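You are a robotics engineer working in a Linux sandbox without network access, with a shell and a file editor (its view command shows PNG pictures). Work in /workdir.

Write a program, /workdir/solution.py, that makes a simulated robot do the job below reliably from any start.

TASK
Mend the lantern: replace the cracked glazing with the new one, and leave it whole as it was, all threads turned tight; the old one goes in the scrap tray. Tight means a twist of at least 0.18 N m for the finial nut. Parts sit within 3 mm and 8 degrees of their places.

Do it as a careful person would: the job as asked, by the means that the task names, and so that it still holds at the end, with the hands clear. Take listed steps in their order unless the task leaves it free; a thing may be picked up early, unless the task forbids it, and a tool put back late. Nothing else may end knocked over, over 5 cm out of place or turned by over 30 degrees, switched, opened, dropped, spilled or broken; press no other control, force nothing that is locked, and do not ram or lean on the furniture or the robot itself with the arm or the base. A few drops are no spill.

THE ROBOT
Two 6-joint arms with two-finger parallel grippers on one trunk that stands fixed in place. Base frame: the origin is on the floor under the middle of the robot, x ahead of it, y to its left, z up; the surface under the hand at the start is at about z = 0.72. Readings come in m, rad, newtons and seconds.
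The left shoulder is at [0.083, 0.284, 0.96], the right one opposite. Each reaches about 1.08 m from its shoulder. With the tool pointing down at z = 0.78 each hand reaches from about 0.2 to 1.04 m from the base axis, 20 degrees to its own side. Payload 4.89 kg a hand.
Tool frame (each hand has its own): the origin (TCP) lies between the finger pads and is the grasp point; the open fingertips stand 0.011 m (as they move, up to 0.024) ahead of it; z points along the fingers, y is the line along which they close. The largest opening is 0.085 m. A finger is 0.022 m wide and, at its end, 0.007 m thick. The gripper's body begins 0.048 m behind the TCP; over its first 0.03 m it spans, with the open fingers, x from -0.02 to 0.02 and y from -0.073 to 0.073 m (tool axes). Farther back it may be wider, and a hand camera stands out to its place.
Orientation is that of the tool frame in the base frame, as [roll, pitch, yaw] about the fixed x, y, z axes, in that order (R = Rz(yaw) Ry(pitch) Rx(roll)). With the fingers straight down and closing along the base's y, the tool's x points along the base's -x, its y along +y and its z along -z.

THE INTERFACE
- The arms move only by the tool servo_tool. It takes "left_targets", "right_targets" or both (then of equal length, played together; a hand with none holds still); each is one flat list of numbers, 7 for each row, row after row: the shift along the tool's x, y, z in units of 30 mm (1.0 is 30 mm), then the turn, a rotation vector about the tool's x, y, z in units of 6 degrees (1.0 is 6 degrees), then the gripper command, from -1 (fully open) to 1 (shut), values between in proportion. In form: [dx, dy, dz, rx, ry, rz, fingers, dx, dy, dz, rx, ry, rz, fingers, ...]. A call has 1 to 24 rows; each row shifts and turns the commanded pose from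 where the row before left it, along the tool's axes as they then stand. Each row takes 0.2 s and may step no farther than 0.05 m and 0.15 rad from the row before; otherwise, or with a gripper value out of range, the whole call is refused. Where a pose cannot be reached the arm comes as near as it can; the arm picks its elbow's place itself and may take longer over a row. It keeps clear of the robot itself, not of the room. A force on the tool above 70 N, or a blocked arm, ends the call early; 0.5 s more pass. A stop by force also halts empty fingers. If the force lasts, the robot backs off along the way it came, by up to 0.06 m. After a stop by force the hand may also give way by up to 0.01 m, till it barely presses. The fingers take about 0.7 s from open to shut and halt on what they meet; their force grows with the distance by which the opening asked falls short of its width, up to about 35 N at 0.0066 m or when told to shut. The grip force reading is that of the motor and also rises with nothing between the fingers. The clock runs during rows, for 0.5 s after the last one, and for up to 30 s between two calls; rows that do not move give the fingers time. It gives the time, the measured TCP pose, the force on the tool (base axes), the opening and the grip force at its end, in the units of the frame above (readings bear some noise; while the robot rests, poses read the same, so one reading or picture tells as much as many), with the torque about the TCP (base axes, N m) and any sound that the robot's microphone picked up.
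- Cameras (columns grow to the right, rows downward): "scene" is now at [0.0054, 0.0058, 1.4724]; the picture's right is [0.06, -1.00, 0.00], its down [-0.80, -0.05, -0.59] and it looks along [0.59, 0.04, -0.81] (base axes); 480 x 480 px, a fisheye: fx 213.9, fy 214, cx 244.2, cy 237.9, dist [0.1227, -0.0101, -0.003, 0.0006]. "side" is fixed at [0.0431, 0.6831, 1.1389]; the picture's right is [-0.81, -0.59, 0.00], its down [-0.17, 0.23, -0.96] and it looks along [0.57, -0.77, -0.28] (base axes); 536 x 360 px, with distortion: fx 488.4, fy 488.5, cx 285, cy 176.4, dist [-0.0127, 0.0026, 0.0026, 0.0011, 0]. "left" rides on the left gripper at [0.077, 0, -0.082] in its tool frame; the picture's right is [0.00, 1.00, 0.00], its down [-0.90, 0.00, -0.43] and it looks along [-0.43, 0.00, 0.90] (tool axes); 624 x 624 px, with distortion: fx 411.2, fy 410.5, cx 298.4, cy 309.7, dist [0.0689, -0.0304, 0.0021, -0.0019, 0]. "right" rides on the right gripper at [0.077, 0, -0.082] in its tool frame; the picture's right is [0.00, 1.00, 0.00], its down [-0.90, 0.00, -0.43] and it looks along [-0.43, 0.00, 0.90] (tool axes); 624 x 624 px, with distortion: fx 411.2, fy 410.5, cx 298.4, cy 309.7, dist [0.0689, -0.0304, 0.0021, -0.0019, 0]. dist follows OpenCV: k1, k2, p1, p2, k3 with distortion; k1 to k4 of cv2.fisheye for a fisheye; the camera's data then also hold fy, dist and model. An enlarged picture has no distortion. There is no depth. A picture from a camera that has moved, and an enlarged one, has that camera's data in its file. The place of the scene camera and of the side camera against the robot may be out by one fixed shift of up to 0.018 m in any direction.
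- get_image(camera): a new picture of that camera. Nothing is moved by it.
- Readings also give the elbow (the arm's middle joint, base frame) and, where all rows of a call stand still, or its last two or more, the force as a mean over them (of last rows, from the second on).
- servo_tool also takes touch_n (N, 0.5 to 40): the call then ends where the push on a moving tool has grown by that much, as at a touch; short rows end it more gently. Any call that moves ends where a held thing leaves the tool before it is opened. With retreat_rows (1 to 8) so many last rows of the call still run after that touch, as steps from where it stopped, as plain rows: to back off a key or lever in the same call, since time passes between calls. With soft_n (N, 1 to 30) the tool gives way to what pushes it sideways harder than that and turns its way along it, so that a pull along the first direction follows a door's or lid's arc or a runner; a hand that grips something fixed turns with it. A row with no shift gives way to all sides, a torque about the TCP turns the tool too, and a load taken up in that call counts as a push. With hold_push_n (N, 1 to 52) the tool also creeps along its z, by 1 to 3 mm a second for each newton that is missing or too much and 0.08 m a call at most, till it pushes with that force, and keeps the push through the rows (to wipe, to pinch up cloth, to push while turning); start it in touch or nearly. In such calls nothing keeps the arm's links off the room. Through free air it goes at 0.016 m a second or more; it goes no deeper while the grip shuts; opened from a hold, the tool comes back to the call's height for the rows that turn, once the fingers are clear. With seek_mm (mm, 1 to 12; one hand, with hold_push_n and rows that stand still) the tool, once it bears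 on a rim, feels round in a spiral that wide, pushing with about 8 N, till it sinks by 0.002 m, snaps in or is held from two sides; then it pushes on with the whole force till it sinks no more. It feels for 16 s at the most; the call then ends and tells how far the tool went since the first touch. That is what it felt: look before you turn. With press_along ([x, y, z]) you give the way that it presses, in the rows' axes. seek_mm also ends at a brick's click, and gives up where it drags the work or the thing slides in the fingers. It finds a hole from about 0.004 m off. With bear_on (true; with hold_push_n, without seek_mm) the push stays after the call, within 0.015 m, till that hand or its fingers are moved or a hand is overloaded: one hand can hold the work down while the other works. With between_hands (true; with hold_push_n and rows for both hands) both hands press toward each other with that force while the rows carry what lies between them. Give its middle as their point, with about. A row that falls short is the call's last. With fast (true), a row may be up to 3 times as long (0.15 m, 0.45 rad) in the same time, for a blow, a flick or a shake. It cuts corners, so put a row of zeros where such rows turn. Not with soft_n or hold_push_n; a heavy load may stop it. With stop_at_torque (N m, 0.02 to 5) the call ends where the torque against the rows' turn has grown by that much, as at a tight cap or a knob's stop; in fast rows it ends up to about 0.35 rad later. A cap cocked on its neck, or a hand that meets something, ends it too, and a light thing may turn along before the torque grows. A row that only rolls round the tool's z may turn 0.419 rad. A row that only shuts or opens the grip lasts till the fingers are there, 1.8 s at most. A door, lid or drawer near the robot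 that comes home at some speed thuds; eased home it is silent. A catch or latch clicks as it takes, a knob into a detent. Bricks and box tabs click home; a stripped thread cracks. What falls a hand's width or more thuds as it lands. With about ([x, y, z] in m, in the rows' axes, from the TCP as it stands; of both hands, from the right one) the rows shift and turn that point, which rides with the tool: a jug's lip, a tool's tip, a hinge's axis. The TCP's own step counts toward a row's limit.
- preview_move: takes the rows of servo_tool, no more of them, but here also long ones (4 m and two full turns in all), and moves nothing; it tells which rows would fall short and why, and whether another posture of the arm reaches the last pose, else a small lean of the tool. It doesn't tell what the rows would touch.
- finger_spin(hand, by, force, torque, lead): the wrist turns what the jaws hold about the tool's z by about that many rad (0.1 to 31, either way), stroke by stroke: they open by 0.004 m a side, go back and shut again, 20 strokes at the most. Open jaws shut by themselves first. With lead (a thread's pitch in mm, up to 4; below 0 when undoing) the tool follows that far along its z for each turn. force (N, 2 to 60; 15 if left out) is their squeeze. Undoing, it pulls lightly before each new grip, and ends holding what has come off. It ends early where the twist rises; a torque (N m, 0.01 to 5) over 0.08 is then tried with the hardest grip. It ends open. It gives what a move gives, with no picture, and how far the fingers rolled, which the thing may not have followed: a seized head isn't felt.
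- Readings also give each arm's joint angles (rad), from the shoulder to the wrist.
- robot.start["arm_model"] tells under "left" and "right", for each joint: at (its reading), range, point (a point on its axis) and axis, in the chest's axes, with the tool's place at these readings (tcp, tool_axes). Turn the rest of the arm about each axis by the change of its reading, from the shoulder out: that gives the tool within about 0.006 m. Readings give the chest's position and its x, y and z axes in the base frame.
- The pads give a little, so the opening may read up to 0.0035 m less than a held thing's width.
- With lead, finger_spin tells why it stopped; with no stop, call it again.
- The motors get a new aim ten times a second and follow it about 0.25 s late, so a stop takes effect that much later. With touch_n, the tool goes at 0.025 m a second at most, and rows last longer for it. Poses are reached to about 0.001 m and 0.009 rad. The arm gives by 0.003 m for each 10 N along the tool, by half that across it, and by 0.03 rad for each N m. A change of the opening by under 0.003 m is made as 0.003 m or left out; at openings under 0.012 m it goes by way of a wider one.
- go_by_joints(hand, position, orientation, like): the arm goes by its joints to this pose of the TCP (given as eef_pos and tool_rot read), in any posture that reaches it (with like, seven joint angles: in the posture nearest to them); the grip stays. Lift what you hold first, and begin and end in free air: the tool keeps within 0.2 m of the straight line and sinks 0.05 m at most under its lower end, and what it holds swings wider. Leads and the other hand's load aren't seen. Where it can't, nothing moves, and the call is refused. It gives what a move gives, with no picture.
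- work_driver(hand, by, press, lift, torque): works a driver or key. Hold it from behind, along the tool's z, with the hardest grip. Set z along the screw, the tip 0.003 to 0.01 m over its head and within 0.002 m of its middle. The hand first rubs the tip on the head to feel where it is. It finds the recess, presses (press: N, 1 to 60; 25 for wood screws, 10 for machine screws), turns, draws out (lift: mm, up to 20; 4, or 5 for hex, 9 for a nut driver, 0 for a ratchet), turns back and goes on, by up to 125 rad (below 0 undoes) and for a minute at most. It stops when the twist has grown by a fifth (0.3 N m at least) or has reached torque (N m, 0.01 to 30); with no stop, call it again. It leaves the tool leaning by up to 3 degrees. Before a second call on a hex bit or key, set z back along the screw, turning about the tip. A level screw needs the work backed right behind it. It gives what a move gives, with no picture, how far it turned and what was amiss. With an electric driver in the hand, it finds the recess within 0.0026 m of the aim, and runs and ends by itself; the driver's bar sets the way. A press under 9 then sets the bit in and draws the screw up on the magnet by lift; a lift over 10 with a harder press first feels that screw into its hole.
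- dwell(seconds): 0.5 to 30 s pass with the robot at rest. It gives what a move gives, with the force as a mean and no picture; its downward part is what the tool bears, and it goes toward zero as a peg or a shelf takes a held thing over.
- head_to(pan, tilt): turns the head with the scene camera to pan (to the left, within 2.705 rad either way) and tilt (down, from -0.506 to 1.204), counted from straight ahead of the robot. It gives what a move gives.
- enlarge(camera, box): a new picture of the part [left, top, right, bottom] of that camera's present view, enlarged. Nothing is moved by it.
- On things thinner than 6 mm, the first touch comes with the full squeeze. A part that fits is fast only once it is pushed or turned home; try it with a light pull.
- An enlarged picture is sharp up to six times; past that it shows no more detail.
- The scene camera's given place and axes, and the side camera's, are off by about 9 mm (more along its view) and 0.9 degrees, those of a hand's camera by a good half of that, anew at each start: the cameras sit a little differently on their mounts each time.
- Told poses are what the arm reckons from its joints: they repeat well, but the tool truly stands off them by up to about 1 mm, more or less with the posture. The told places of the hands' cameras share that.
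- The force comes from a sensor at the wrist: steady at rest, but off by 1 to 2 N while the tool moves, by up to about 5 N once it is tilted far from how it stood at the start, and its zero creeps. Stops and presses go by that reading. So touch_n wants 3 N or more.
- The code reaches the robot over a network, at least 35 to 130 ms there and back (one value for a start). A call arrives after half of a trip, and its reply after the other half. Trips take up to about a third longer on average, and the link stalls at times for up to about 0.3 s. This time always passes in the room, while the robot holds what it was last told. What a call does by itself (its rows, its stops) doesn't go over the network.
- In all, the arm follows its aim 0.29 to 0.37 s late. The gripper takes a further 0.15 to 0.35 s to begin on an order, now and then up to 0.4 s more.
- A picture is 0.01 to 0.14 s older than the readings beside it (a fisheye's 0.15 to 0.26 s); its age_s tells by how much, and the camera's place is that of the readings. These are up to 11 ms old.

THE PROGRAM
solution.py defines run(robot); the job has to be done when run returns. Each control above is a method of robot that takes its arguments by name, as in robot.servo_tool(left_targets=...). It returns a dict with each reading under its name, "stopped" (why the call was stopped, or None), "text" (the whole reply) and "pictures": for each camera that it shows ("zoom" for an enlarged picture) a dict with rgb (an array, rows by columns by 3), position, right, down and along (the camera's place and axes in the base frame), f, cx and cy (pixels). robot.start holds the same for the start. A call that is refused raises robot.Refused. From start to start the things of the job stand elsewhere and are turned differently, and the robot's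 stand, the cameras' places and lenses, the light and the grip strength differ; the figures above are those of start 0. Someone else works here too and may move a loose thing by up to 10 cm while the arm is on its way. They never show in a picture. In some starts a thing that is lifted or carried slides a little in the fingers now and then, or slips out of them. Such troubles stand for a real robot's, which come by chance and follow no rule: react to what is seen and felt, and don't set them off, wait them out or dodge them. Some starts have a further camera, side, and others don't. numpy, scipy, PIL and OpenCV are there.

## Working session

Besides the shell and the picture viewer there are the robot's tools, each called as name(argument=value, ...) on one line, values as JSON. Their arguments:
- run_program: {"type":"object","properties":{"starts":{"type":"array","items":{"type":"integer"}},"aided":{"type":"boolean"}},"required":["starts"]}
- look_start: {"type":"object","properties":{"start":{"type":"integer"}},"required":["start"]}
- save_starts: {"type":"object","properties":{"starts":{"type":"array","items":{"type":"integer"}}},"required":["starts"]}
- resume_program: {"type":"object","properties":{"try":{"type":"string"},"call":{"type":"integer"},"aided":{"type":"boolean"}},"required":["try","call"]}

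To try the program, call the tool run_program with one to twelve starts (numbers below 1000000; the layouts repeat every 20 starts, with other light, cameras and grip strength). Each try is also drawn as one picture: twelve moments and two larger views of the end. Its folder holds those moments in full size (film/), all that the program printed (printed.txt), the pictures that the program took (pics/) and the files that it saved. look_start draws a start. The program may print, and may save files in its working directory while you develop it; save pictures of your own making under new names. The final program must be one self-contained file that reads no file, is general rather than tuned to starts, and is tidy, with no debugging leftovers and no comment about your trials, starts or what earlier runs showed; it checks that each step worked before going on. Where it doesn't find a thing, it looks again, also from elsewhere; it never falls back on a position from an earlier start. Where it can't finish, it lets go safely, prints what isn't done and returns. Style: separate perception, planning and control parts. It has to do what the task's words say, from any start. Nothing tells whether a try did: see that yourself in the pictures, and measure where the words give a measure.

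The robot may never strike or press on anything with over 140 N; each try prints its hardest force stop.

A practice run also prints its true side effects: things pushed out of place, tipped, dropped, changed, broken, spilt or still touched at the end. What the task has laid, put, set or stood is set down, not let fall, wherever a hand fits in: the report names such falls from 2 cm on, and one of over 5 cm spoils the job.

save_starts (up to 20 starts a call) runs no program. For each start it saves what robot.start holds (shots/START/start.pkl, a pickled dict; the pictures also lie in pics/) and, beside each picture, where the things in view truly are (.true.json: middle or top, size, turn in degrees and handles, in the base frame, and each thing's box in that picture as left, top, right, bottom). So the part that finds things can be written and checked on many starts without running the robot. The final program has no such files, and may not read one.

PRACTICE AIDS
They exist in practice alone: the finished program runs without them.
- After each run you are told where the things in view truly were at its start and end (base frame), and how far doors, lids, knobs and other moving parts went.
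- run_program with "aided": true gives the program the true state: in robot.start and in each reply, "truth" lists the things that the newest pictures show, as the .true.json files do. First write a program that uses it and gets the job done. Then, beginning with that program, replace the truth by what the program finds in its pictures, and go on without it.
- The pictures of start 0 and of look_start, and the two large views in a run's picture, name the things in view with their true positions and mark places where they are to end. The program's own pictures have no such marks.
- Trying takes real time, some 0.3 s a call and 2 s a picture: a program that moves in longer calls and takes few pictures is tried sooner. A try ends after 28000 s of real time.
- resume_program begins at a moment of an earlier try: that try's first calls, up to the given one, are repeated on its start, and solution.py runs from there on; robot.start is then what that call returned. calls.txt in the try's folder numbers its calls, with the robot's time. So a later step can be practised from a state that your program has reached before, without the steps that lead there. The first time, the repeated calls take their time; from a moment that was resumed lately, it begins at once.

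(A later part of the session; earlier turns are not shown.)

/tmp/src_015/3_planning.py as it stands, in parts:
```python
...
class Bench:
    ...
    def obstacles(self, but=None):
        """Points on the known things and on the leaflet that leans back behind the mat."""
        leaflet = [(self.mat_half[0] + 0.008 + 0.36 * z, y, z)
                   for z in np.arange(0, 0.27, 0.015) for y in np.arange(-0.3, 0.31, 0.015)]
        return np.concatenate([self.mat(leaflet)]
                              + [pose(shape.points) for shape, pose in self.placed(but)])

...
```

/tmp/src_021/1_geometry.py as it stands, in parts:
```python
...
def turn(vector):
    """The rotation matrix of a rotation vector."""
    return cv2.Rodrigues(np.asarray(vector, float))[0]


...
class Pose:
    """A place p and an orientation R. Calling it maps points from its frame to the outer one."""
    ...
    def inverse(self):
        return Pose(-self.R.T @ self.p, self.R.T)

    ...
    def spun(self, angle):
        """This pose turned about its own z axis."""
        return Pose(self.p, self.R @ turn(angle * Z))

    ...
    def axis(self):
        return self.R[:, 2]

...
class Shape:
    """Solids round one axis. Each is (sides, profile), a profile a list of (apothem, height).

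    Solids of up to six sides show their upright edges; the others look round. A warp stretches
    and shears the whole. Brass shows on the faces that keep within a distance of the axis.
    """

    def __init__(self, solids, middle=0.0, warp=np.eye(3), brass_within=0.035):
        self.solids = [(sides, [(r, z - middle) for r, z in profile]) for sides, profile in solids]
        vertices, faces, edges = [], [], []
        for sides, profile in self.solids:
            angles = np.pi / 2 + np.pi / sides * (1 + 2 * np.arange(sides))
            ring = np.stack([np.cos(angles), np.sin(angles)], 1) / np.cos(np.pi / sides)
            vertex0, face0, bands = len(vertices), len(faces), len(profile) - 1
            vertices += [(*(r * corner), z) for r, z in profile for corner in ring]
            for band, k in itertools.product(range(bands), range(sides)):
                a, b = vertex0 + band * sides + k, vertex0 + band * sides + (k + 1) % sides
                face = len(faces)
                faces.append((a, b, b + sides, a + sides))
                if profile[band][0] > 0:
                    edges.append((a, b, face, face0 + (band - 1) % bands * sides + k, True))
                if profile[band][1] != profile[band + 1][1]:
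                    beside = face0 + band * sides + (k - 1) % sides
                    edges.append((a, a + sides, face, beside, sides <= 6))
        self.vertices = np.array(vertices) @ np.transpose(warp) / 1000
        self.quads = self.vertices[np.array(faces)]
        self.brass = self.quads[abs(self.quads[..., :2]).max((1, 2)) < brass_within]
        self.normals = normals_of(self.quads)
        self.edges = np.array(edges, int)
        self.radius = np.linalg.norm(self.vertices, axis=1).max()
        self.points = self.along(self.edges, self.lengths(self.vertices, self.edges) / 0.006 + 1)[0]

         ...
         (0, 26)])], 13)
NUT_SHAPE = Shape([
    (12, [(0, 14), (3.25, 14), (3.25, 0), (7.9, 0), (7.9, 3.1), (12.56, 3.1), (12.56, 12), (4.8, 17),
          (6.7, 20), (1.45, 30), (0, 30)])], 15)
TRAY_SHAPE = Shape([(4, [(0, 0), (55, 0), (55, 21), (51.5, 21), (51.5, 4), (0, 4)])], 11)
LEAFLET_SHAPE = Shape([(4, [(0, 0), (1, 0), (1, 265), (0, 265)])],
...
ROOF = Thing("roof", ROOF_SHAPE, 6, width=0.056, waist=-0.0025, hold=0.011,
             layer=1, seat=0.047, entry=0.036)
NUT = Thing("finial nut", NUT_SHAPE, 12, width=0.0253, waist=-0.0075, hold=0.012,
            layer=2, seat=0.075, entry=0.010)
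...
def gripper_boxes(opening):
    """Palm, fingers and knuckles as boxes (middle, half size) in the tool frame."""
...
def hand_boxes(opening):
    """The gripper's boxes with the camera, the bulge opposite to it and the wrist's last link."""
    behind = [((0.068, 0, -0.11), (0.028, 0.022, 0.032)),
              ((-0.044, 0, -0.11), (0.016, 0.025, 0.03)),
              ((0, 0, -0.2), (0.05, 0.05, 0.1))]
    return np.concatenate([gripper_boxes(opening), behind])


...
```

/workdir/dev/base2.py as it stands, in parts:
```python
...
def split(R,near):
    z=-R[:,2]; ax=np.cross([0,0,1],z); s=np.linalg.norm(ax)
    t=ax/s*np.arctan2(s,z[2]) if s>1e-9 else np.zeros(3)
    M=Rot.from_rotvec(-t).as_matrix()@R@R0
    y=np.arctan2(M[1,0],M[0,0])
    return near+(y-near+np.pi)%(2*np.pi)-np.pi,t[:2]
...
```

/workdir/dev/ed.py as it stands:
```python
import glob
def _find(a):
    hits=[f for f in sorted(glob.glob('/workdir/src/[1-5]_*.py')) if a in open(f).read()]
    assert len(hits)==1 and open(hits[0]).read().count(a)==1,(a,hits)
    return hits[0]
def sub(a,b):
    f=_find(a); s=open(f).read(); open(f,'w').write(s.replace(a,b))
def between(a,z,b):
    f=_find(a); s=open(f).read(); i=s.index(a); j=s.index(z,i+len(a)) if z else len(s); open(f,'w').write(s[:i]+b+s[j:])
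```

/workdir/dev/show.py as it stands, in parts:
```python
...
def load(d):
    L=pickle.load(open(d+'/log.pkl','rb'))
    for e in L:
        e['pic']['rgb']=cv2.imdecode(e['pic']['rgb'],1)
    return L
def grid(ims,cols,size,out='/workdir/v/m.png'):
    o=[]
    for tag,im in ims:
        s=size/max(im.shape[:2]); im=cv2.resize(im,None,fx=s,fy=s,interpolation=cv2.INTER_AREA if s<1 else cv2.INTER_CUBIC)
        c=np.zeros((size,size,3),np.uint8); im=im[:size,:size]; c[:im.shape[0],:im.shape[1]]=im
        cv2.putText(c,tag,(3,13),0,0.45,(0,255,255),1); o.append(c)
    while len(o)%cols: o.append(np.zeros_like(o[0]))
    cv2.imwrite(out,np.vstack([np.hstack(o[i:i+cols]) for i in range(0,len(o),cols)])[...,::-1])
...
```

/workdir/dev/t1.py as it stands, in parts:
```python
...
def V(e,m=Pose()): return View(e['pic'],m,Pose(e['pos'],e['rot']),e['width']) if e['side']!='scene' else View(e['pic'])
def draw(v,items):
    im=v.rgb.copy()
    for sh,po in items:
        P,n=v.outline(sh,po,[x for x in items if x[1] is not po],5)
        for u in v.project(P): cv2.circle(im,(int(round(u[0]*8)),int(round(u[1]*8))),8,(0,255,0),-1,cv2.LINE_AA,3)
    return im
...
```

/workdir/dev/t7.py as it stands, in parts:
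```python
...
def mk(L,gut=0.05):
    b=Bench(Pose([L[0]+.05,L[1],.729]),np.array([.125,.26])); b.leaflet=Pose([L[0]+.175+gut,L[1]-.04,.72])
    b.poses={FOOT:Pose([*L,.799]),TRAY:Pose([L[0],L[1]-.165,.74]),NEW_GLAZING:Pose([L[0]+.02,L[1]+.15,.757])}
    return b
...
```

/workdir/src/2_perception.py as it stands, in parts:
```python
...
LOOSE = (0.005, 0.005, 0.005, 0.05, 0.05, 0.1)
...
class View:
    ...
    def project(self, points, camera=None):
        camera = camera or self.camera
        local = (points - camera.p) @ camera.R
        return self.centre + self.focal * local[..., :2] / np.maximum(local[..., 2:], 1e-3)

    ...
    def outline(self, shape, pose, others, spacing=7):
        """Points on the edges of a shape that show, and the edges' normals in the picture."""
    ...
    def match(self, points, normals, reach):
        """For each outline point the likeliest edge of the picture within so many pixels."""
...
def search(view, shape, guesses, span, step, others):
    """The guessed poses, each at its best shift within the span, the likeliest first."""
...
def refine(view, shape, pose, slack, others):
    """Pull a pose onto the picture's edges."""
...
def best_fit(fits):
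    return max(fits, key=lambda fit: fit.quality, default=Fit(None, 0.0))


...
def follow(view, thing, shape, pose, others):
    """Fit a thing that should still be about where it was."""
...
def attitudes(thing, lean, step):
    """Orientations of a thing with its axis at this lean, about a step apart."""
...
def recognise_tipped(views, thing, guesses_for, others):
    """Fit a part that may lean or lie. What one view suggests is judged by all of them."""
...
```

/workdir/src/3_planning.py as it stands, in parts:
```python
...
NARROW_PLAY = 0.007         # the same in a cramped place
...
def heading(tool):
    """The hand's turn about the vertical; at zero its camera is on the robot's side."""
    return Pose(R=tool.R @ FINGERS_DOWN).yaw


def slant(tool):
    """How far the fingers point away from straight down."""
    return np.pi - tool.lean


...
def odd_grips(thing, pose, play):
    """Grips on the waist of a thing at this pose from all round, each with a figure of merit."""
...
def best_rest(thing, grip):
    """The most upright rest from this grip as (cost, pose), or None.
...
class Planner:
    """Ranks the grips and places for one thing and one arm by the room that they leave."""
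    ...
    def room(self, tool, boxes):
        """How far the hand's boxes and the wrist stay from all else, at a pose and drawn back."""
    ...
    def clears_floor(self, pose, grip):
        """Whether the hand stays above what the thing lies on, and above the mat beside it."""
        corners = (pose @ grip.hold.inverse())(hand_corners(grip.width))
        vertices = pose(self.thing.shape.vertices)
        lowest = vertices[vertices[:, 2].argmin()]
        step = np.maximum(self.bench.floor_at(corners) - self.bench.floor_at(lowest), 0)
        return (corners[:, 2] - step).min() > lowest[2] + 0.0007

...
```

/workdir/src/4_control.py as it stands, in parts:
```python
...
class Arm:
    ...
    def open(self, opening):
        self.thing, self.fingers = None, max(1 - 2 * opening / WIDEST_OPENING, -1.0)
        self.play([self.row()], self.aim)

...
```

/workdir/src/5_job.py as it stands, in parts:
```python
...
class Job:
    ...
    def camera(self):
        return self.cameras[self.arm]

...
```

View /workdir/v/m.png

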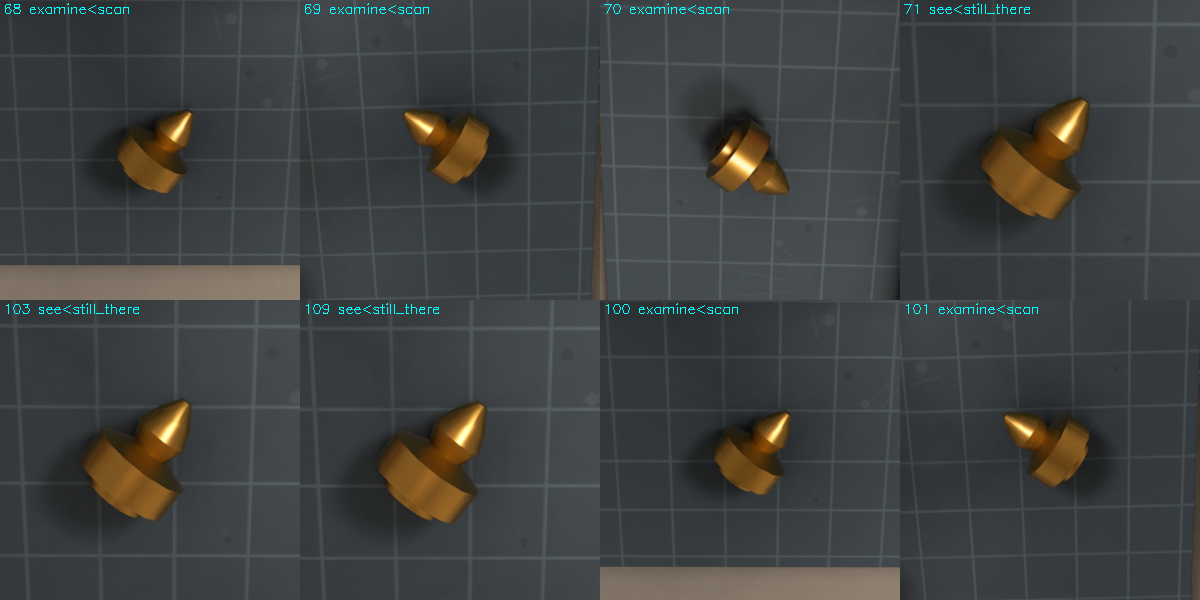

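```bash
cd /workdir && tail -30 runs/022_start200/calls.txt | cut -c1-200 | head -3; grep -n "^66[4-8] \|^ *66[4-8]" runs/022_start200/calls.txt | cut -c1-400; ls runs/022_start200 runs/022_start200/film | head -30
```

```text
836 1038.9 s enlarge
837 1039.4 s preview_move
838 1039.4 s preview_move
664:664 894.8 s preview_move
665:665 894.8 s preview_move
666:666 896.9 s servo_tool
667:667 900.3 s servo_tool
668:668 900.3 s preview_move
runs/022_start200:
calls.txt
film
film.png
log.pkl
out.txt
pics
printed.txt
solution.py

runs/022_start200/film:
00_0s.png
01_34s.png
02_68s.png
03_92s.png
04_131s.png
05_191s.png
06_305s.png
07_443s.png
08_653s.png
09_789s.png
10_935s.png
11_1063s.png
```

```bash
cd /workdir && cat > dev/t12.py <<'E'
exec(open('dev/t1.py').read().split("RUNS=")[0])
L=load('runs/022_start208')
def VV(e): return V(e,Pose(*e['me']))
vs=[VV(L[i]) for i in (68,69,70)]
f=recognise_tipped(vs,NUT,functools.partial(fallen_guesses,NUT,np.array([.758,-.166,.742]),.729),[])
print(f.quality,f.pose.p*1000,f.pose.axis*100)
import pickle; pickle.dump((f.pose.p,f.pose.R),open('/tmp/n208.pkl','wb'))
ims=[]
for i in (68,69,70,71,103,109):
    v=VV(L[i]); g=follow(v,NUT,NUT.shape,f.pose,[]); print(i,round(g.quality,2),g.pose.p*1000,g.pose.axis*100)
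    im=draw(v,[(NUT.shape,g.pose)]); c=v.project(g.pose.p).astype(int); h=int(v.focal*.021/np.linalg.norm(g.pose.p-v.camera.p))
    ims.append((str(i),im[c[1]-h:c[1]+h,c[0]-h:c[0]+h]))
grid(ims,3,420)
E
python3 dev/t12.py
```

```text
0.5333114 [ 759.5 -166.1  740. ] [-79.5  60.6   0.3]
68 0.61 [ 760.7 -167.2  739. ] [-79.7  60.3  -2.4]
69 0.6 [ 759.  -167.8  739.6] [-80.3  59.5  -2.3]
70 0.64 [ 759.5 -166.4  740.8] [-79.6  60.5   0.7]
71 0.49 [ 758.9 -167.2  741.1] [-79.2  61.   -2.6]
103 0.51 [ 759.5 -167.1  741.1] [-80.1  59.9  -2. ]
109 0.52 [ 758.9 -166.7  742.8] [-80.  60.  -1.]
```

View /workdir/v/m.png

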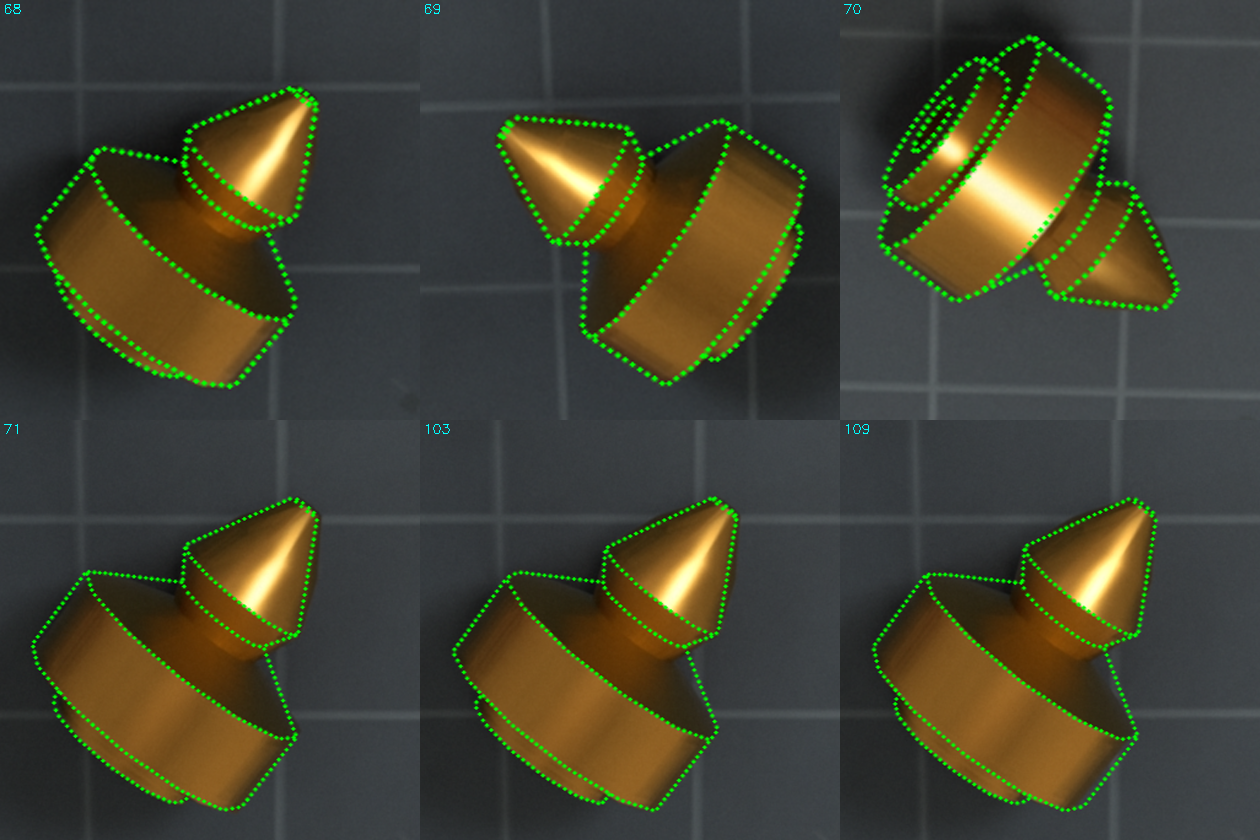

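```bash
cd /workdir && nproc && cat > dev/t13.py <<'E'
exec(open('dev/t1.py').read().split("RUNS=")[0])
import re,pickle,multiprocessing as mp
cv2.setNumThreads(1)
def VV(e): return V(e,Pose(*e['me']))
def job(d):
    L=load(d); out=[]; lines=open(d+'/out.txt').read().split('\n'); n=0; up=0
    for k,l in enumerate(lines):
        m=re.match(r'p(\d+) tipped finial nut views 3 q(\S+) \[(.*?)\] lean (\S+)',l)
        if m and float(m[2])>.55 and float(m[4])>50 and n<2:
            i=int(m[1]); p=np.array(m[3].split(),float)/1000; vs=[VV(L[j]) for j in (i-2,i-1,i)]; lean=np.radians(float(m[4])); n+=1
            f=recognise_tipped(vs,NUT,lambda v:[[Pose(p,R) for R in attitudes(NUT,lean,.26)]],[])
            idx=[i-2,i-1,i]
            for l2 in lines[k+2:k+9]:
                m2=re.match(r'p(\d+) c\d+ see finial nut',l2)
                if m2: idx.append(int(m2[1]))
            out+=[(L[j],f.pose.p,f.pose.R,'lie') for j in idx]
        m=re.match(r'p(\d+) c\d+ (see|hold) finial nut .*? q(\S+) .*?\[(.*?)\] lean (\S+)',l)
        if m and up<4 and float(m[5])<2:
            p=np.array((m[4] if m[2]=='see' else re.search(r'at \[(.*?)\]',l)[1]).split(),float)/1000
            out.append((L[int(m[1])],p,np.eye(3),m[2])); up+=1
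    res=[]
    for e,p,R,tag in out:
        g=best_fit(follow(VV(e),NUT,NUT.shape,Pose(p,R).spun(s),[]) for s in (0,.09))
        res.append((e,g.pose.p,g.pose.R,tag,g.quality))
    return res
with mp.Pool(4) as P: R=sum(P.map(job,sorted(glob.glob('runs/022*'))),[])
pickle.dump(R,open('/tmp/nutviews.pkl','wb'))
for t in ('lie','see','hold'): print(t,np.round([r[4] for r in R if r[3]==t],2).tolist())
E
OMP_NUM_THREADS=1 timeout 570 python3 dev/t13.py
```

```text
2
lie [0.6399999856948853, 0.7799999713897705, 0.8199999928474426, 0.699999988079071, 0.7400000095367432, 0.6700000166893005, 0.7599999904632568, 0.699999988079071, 0.8100000023841858, 0.7699999809265137, 0.8299999833106995, 0.6200000047683716, 0.6899999976158142, 0.7900000214576721, 0.7300000190734863, 0.6700000166893005, 0.800000011920929, 0.7900000214576721, 0.800000011920929, 0.6899999976158142, 0.7300000190734863, 0.7400000095367432, 0.8199999928474426, 0.800000011920929, 0.8100000023841858, 0.800000011920929, 0.7400000095367432, 0.8600000143051147, 0.7799999713897705, 0.7799999713897705, 0.8100000023841858, 0.7400000095367432, 0.6499999761581421, 0.7099999785423279, 0.8100000023841858, 0.8199999928474426, 0.7699999809265137, 0.75, 0.8100000023841858, 0.7799999713897705, 0.8500000238418579, 0.7799999713897705, 0.8500000238418579, 0.7699999809265137, 0.7900000214576721, 0.6700000166893005, 0.8500000238418579, 0.7599999904632568, 0.6700000166893005, 0.41999998688697815, 0.6800000071525574, 0.6200000047683716, 0.6600000262260437, 0.5799999833106995, 0.8100000023841858, 0.8100000023841858, 0.8600000143051147, 0.8100000023841858, 0.9100000262260437, 0.8700000047683716, 0.8999999761581421, 0.8299999833106995, 0.800000011920929, 0.8399999737739563, 0.6700000166893005, 0.7099999785423279]
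see [0.8899999856948853, 0.8299999833106995, 0.9100000262260437, 0.8299999833106995, 0.8299999833106995, 0.8100000023841858, 0.9399999976158142, 0.8100000023841858, 0.8299999833106995, 0.8999999761581421, 0.8199999928474426, 0.800000011920929, 0.8999999761581421, 0.8299999833106995, 0.949999988079071, 0.8299999833106995, 0.800000011920929, 0.8600000143051147, 0.8899999856948853, 0.8500000238418579, 0.8600000143051147, 0.8999999761581421, 0.9300000071525574, 0.8600000143051147, 0.9300000071525574]
hold [0.7900000214576721, 0.8399999737739563, 0.8399999737739563, 0.7599999904632568, 0.8399999737739563, 0.8700000047683716, 0.8500000238418579]
```

```bash
cd /workdir && cat > dev/t14.py <<'E'
exec(open('dev/t1.py').read().split("RUNS=")[0])
import pickle
cv2.setNumThreads(1)
R=pickle.load(open('/tmp/nutviews.pkl','rb'))
low=sorted([r for r in R if r[3]=='lie'],key=lambda r:r[4])
R=low[:14]+low[14::4]+[r for r in R if r[3]!='lie'][::3]
D=[(V(r[0],Pose(*r[0]['me'])),Pose(r[1],r[2]),r[3]) for r in R]
def shape(x):
    return Shape([(12,[(0,14),(3.25,14),(3.25,0),(7.9,0),(7.9,3.1),(12.56,3.1),(12.56,12),*[tuple(p) for p in np.reshape(x[:-1],(-1,2))],(x[-1],30),(0,30)])],15)
def score(x):
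    s=shape(x); q=[]
    for v,p,t in D:
        pts,n=v.outline(s,p,()); m=v.match(pts,n,3); e=((m.pixels-v.project(pts))*n).sum(1)
        q.append(np.mean(m.weights*np.exp(-(e/1.5)**2)))
    return np.mean(q)
def refit(x):
    global D
    s=shape(x); F=[refine(v,s,p,LOOSE,()) for v,p,t in D]; D=[(d[0],f.pose,d[2]) for d,f in zip(D,F)]
    q=np.array([f.quality for f in F]); t=np.array([d[2]=='lie' for d in D]); return f"lie {q[t].mean():.3f} min {np.sort(q[t])[:4].round(2)*100} up {q[~t].mean():.3f}"
D0=list(D)
for x in ([4.8,17,6.7,20,1.45],[3.6,15,6.7,19.5,1.45],[5,14.5,3.8,16,6.7,19.5,1.45]):
    D=list(D0); x=np.array(x,float); print(x,refit(x),flush=True)
    for step in (.6,.3,.15):
        best=score(x)
        for it in range(2):
          for k in range(len(x)):
            for sg in (1,-1):
                y=x.copy(); y[k]+=sg*step; s=score(y)
                if s>best: best,x=s,y; break
        r=refit(x)
    print('  ->',x.round(2).tolist(),r,flush=True)
E
OMP_NUM_THREADS=1 timeout 570 python3 dev/t14.py
```

```text
[ 4.8 17.   6.7 20.   1.4] lie 0.710 min [42. 58. 64. 65.] up 0.846
  -> [3.3, 15.35, 6.7, 20.0, 1.45] lie 0.738 min [40. 61. 66. 66.] up 0.850
[ 3.6 15.   6.7 19.5  1.4] lie 0.683 min [41. 55. 57. 60.] up 0.785
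  -> [4.8, 15.0, 6.7, 20.1, 1.45] lie 0.755 min [42. 66. 66. 66.] up 0.834
[ 5.  14.5  3.8 16.   6.7 19.5  1.4] lie 0.658 min [38. 51. 54. 55.] up 0.765
  -> [4.85, 15.1, 4.1, 13.9, 6.7, 19.95, 1.45] lie 0.759 min [43. 66. 68. 69.] up 0.831
```

```bash
cd /workdir && for t in "finial nut" roof "new glazing" "cracked glazing" lantern; do echo "$t absent/failed:" $(grep -h -E "see $t .* None" runs/0{1[2-9],2}*/out.txt | grep -o "q0\.[0-9]*" | sort | cut -c4- | tr '\n' ' '); echo "   lowest ok:" $(grep -h -E "see $t " runs/0{1[2-9],2}*/out.txt | grep -v None | grep -o "q0\.[0-9]*" | sort | head -12| cut -c4- | tr '\n' ' '); done; grep -h -E "hold " runs/0{1[2-9],2}*/out.txt | grep -o "hold [a-z]* .* q0\.[0-9]*" | awk '{print $2,$NF}' | sort -k2 | head -30 | tr '\n' ';'
cat > /tmp/z.py <<'E'
exec(open('dev/t1.py').read().split("RUNS=")[0])
import pickle
R=pickle.load(open('/tmp/nutviews.pkl','rb')); ims=[]
R=[r for r in R if r[3]=='lie']
def key(r):
    v=V(r[0],Pose(*r[0]['me'])); d=r[1]-v.camera.p; return abs(r[2][:,2]@d/np.linalg.norm(d))+np.linalg.norm(d)
for r in sorted(R,key=key)[:3]:
    v=V(r[0],Pose(*r[0]['me'])); p=Pose(r[1],r[2]); d=p.p-v.camera.p; s=np.cross(p.axis,d); s/=np.linalg.norm(s)
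    a,b=np.meshgrid(np.arange(-15,15,.07),np.arange(32,-2,-.07)); P=p.p+a[...,None]*s/1000+(b[...,None]-15)*p.axis/1000
    im=cv2.remap(v.rgb,v.project(P).astype(np.float32),None,cv2.INTER_CUBIC); im=np.clip(im*1.6,0,255).astype(np.uint8)
    for z in range(0,31,5): cv2.line(im,(0,int((32-z)/.07)),(25,int((32-z)/.07)),(0,255,0)); cv2.putText(im,str(z),(28,int((32-z)/.07)+4),0,.4,(0,255,0))
    for sg in (1,-1):
        for rr,z in NUT.shape.solids[0][1]: cv2.circle(im,(int((15+sg*rr*1.02)/.07),int((17-z)/.07)),2,(0,255,255),-1)
    ims.append(('',im))
grid(ims,3,480)
E
python3 /tmp/z.py
```

```text
finial nut absent/failed: 07 07 09 09 10 10 10 10 11 12 12 13 13 13 15 15 15 16 17 18 18 18 18 18 19 20 20 21 21 22 25 25 25 28 30 32 34 36 40 48 50 51 52 54 54
   lowest ok: 55 56 56 57 57 59 59 59 61 61 61 61
roof absent/failed: 00 00 11 12 13 13 13 14 16 18 20 20 20 21 22 25 27 28 29 32 32 34 34 34 34 39 42 44 51 51 51 51 52 52 52 52 52 52 52 52 52 52 52 52 52 52 52 52 52 53 53 53 53 53 53 53 53 53 53 53 54 54 54 54
   lowest ok: 56 58 60 60 60 61 61 62 62 62 62 62
new glazing absent/failed: 14 16 20 20 28 46
   lowest ok: 80 80 82 83 83 83 83 83 84 84 84 84
cracked glazing absent/failed: 20 38
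   lowest ok: 70 76 77 83 84 85 85 86 87 87 87 87
lantern absent/failed:
   lowest ok: 68 68 70 70 70 71 71 71 72 73 73 73
roof q0.29;roof q0.37;roof q0.51;finial q0.53;finial q0.54;finial q0.54;roof q0.55;finial q0.56;roof q0.57;finial q0.58;roof q0.58;cracked q0.59;finial q0.59;finial q0.59;finial q0.59;finial q0.59;roof q0.59;roof q0.59;cracked q0.60;finial q0.60;finial q0.61;finial q0.61;finial q0.61;finial q0.61;finial q0.61;finial q0.61;finial q0.61;roof q0.61;roof q0.61;finial q0.62;
```

View /workdir/v/m.png

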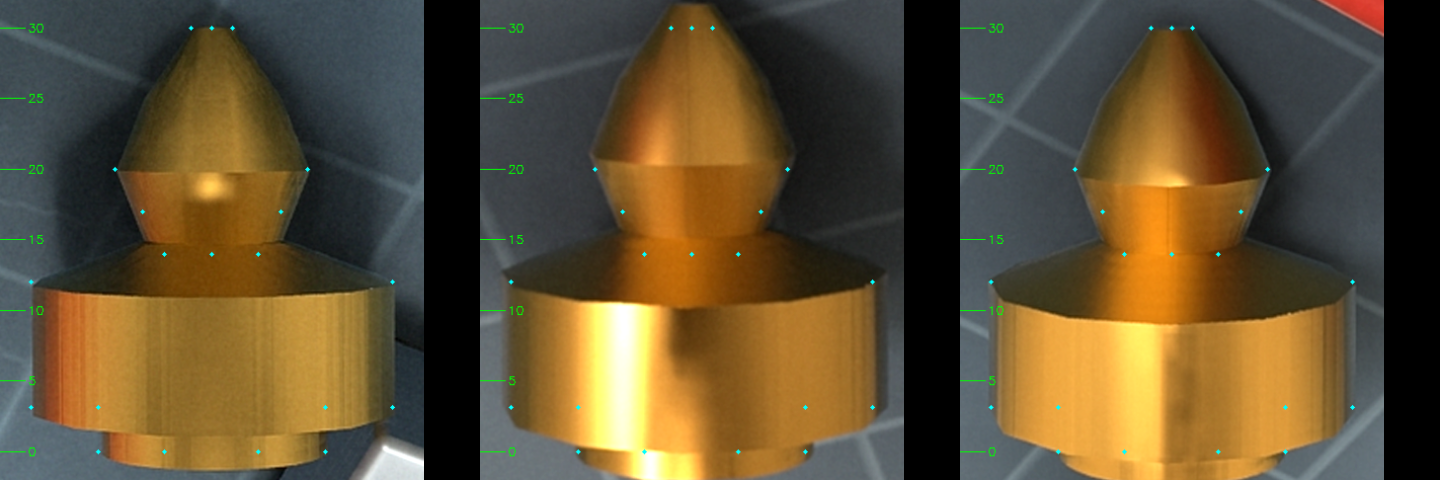

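```bash
cd /workdir && python3 - <<'E'
import sys; sys.path.insert(0,'/workdir/dev')
from ed import *
between('NUT_SHAPE = Shape([','TRAY_SHAPE =','''NUT_SHAPE = Shape([
    (12, [(0, 14), (3.25, 14), (3.25, 0), (7.9, 0), (7.9, 3.1), (12.56, 3.1), (12.56, 12),
          (4.9, 15), (6.7, 20), (4.8, 25), (1.45, 30), (0, 30)])], 15)
''')
sub('''        self.edges = np.array(edges, int)
''','''        self.edges = np.array(edges, int)
        self.edges[self.normals[self.edges[:, 2:4]].prod(1).sum(1) > np.cos(0.3), 4] = False
''')
sub("Solids of up to six sides show their upright edges; the others look round. A warp stretches\n    and shears the whole. Brass shows on the faces that keep within a distance of the axis.",
"Solids of up to six sides show their upright edges; the others look round, as do slight bends.\n    A warp stretches and shears the whole. Brass shows within a distance of the axis.")
E
grep -c -E "see roof .*q0.[45].* None" runs/0{1[2-9],2}*/out.txt | grep -v ":0"; grep -h -E "see roof .*q0.[45].* None" runs/02*/out.txt | head -5
cat > dev/t15.py <<'E'
exec(open('dev/t1.py').read().split("RUNS=")[0])
import re,pickle,multiprocessing as mp
cv2.setNumThreads(1)
def VV(e): return V(e,Pose(*e['me']))
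def job(d):
    L=load(d); res=[]; lines=open(d+'/out.txt').read().split('\n'); seen={}
    for l in lines:
        m=re.match(r'p(\d+) c\d+ see roof .*? q(\S+) \[(.*?)\] lean (\S+)',l)
        if not m: continue
        lean=float(m[4]); k=round(lean/45); seen[k]=seen.get(k,0)+1
        if seen[k]>6: continue
        e=L[int(m[1])]; v=VV(e); p=np.array(m[3].split(),float)/1000
        rough=search(v,ROOF.shape,[Pose(p,R) for R in attitudes(ROOF,np.radians(lean),.13)],(0,0,0),.002,[])[:4]
        g=best_fit(refine(v,ROOF.shape,r,LOOSE,[]) for r in rough)
        if g.quality>float(m[2])-.06: res.append((e,g.pose.p,g.pose.R,k,g.quality))
    return res
with mp.Pool(2) as P: R=sum(P.map(job,['runs/021_start%d'%k for k in (200,203,206,207)]),[])
pickle.dump(R,open('/tmp/roofviews.pkl','wb'))
ims=[]
for k in range(5):
    r=sorted([r for r in R if r[3]==k],key=lambda r:r[4]); print(k,[int(x[4]*100) for x in r])
    for x in r[:2] if k in (0,2,4) else []:
        v=VV(x[0]); p=Pose(x[1],x[2]); im=draw(v,[(ROOF.shape,p)]); c=v.project(p.p).astype(int); h=int(v.focal*.038/np.linalg.norm(p.p-v.camera.p))
        ims.append((f"{k} {x[4]:.2f}",im[max(c[1]-h,0):c[1]+h,max(c[0]-h,0):c[0]+h]))
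grid(ims,3,440)
E
OMP_NUM_THREADS=1 timeout 570 python3 dev/t15.py
```

```text
runs/016_start0/out.txt:36
runs/021_start200/out.txt:1
runs/021_start207/out.txt:1
p152 c693 see roof [approach<close_in] q0.42 None 
p37 c210 see roof [approach<close_in] q0.44 None 
0 [65, 66, 67, 68, 68, 70, 70, 70, 70, 70, 71, 71, 71, 72, 72, 72, 73, 73, 73, 73, 74, 74, 74, 74]
1 [72, 73, 73, 74, 75, 78]
2 [59, 62, 64, 66, 67, 68, 69, 69, 70, 70, 70, 71, 71, 72, 72, 74, 75, 75, 76, 76, 76, 78, 87]
3 []
4 [60, 62, 64, 65, 65, 66, 67, 68, 68, 69, 69, 70, 70, 71, 71, 71, 71, 72, 73, 74, 75, 79]
```

View /workdir/v/m.png

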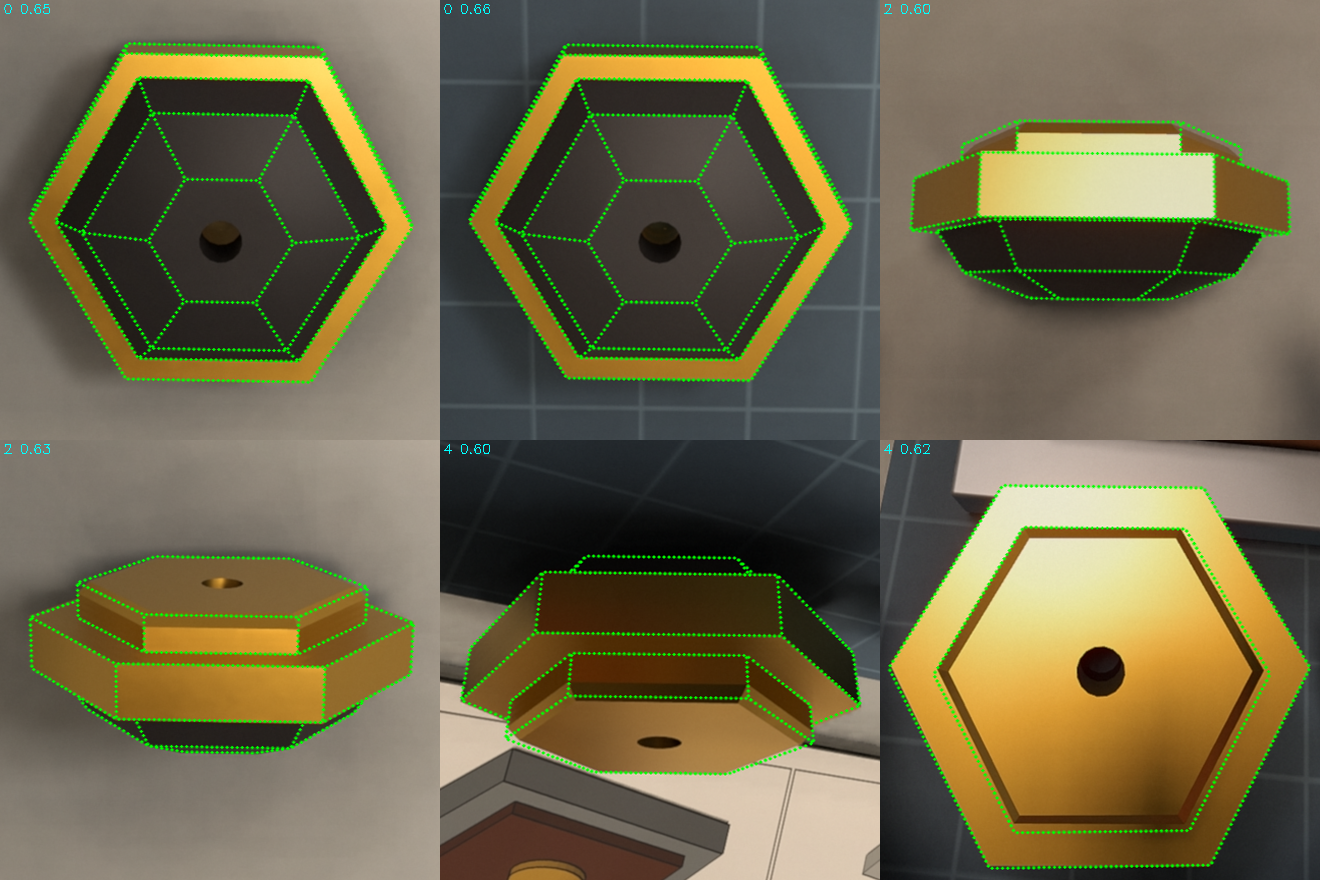

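```bash
cd /workdir && python3 - <<'E'
import sys; sys.path.insert(0,'/workdir/dev')
from ed import *
between('ROOF_SHAPE = Shape([','NUT_SHAPE =','''ROOF_SHAPE = Shape([
    (6, [(0, 0), (19.4, 0), (21, 1.6), (21, 6), (28, 6), (28, 14.9), (24.2, 14.9), (19.9, 21.9),
         (10.25, 26), (0, 26)])], 13)
''')
E
cat > /tmp/z.py <<'E'
exec(open('dev/t1.py').read().split("RUNS=")[0])
import pickle
for f,th in (('/tmp/nutviews.pkl',NUT),('/tmp/roofviews.pkl',ROOF)):
    R=pickle.load(open(f,'rb')); Q={}
    for e,p,Rm,t,q in R:
        g=follow(V(e,Pose(*e['me'])),th,th.shape,Pose(p,Rm),[]); Q.setdefault(t,[]).append((q,g.quality,*(g.pose.p-p)*1000))
    for t,a in Q.items(): a=np.array(a); print(th.name,t,a[:,:2].mean(0)*100,np.sort(a[:,0])[:3]*100,np.sort(a[:,1])[:3]*100,a[:,2:].mean(0))
ims=[('',cv2.imread('runs/022_start200/film/11_1063s.png')[...,::-1]),('',cv2.imread('runs/022_start200/film/10_935s.png')[...,::-1]),('',load('runs/022_start205')[-1]['pic']['rgb'])]
grid(ims,3,480)
E
python3 /tmp/z.py
```

```text
finial nut see [86.4 88. ] [79.7 80.1 80.6] [78.8 80.8 83.4] [-0.   0.   0.1]
finial nut hold [82.7 92.9] [75.5 79.  84. ] [88.  90.9 92.6] [-0.  0. -0.]
finial nut lie [75.9 81.7] [41.8 57.8 61.7] [65.9 66.6 68.4] [-0.   0.  -0.1]
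roof 0 [71.5 71.5] [65.3 66.4 67.8] [65.3 66.6 67.8] [ 0.  0. -0.]
roof 1 [74.5 74.5] [72.8 73.1 73.8] [72.8 73.1 73.7] [-0.  0. -0.]
roof 4 [69.4 73.8] [60.4 62.2 64.1] [65.2 65.3 65.6] [-0.2  0.   0.6]
roof 2 [71.7 74.6] [60.  62.6 64.6] [64.5 69.1 69.4] [0.  0.  0.1]
```

View /workdir/v/m.png

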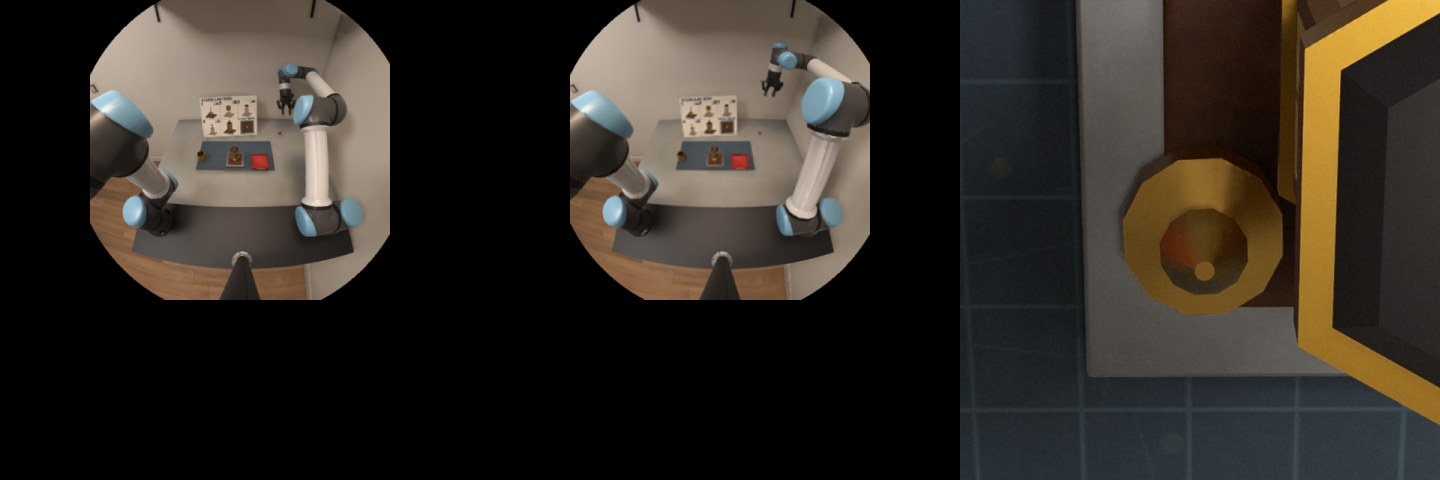

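```bash
cd /workdir && cat > dev/t16.py <<'E'
exec(open('dev/t7.py').read().split("if __name__")[0])
b=mk([.69,.05]); b.stack=b.stack[:2]; th=NUT
pose=Pose([.7188,.0123,.7655],turn(.04*Z)); P=Planner(b,th,base); rows=[]
for g,f in odd_grips(th,pose,NARROW_PLAY):
    tool=pose@g.hold.inverse(); boxes=np.concatenate([hand_boxes(g.width+g.play),gripper_boxes(g.width)])
    pts=tool.inverse()(P.obstacles); d=(abs(pts[:,None]-boxes[:,0])-boxes[:,1]).max(2); i,j=np.unravel_index(d.argmin(),d.shape)
    rows.append((P.room(tool,boxes)*1000,d.min()*1000,j,(P.obstacles[i]-[.69,.05,.729])*1000,P.clears_floor(pose,g),best_rest(th,g) is not None,round(np.degrees(slant(tool))),round(np.degrees(heading(tool)))))
for r in sorted(rows,key=lambda r:-r[0])[:6]: print(*r)
print()
for r in sorted([r for r in rows if r[4]],key=lambda r:-r[1])[:6]: print(*r)
E
python3 dev/t16.py
```

```text
3.2492284400004423 3.2492284400004423 5 [ 44.  -19.3  17.7] False True 38 -28
3.2492284400004423 3.2492284400004423 2 [ 44.  -19.3  17.7] False True 38 152
3.2399070444034255 3.2399070444034255 13 [ 44.  -35.8  17.7] False True 15 122
3.156848610949295 3.156848610949295 13 [ 41.3 -44.   17.7] False True 15 92
3.106724340275993 3.106724340275993 16 [ 20.2 -57.6  14.4] False True 38 152
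3.106724340275882 3.106724340275882 13 [ 20.2 -57.6  14.4] False True 38 -28

-4.903939267916748 -4.903939267916748 8 [ -1.6  -2.4 131.6] True True 0 -28
-5.59733145877404 -5.59733145877404 0 [ 32.3  -0.  112.2] True True 0 -28
-5.802526020819737 -5.802526020819737 0 [ 16.2 -28.  112.2] True True 0 -88
-5.802526020819737 -5.802526020819737 0 [ 16.2 -28.  112.2] True True 0 92
-7.903939267916694 -7.903939267916694 9 [ -1.6  -2.4 137.2] True True 0 152
-7.90393926791675 -7.90393926791675 9 [ -1.6  -2.4 137.2] True True 0 152
```

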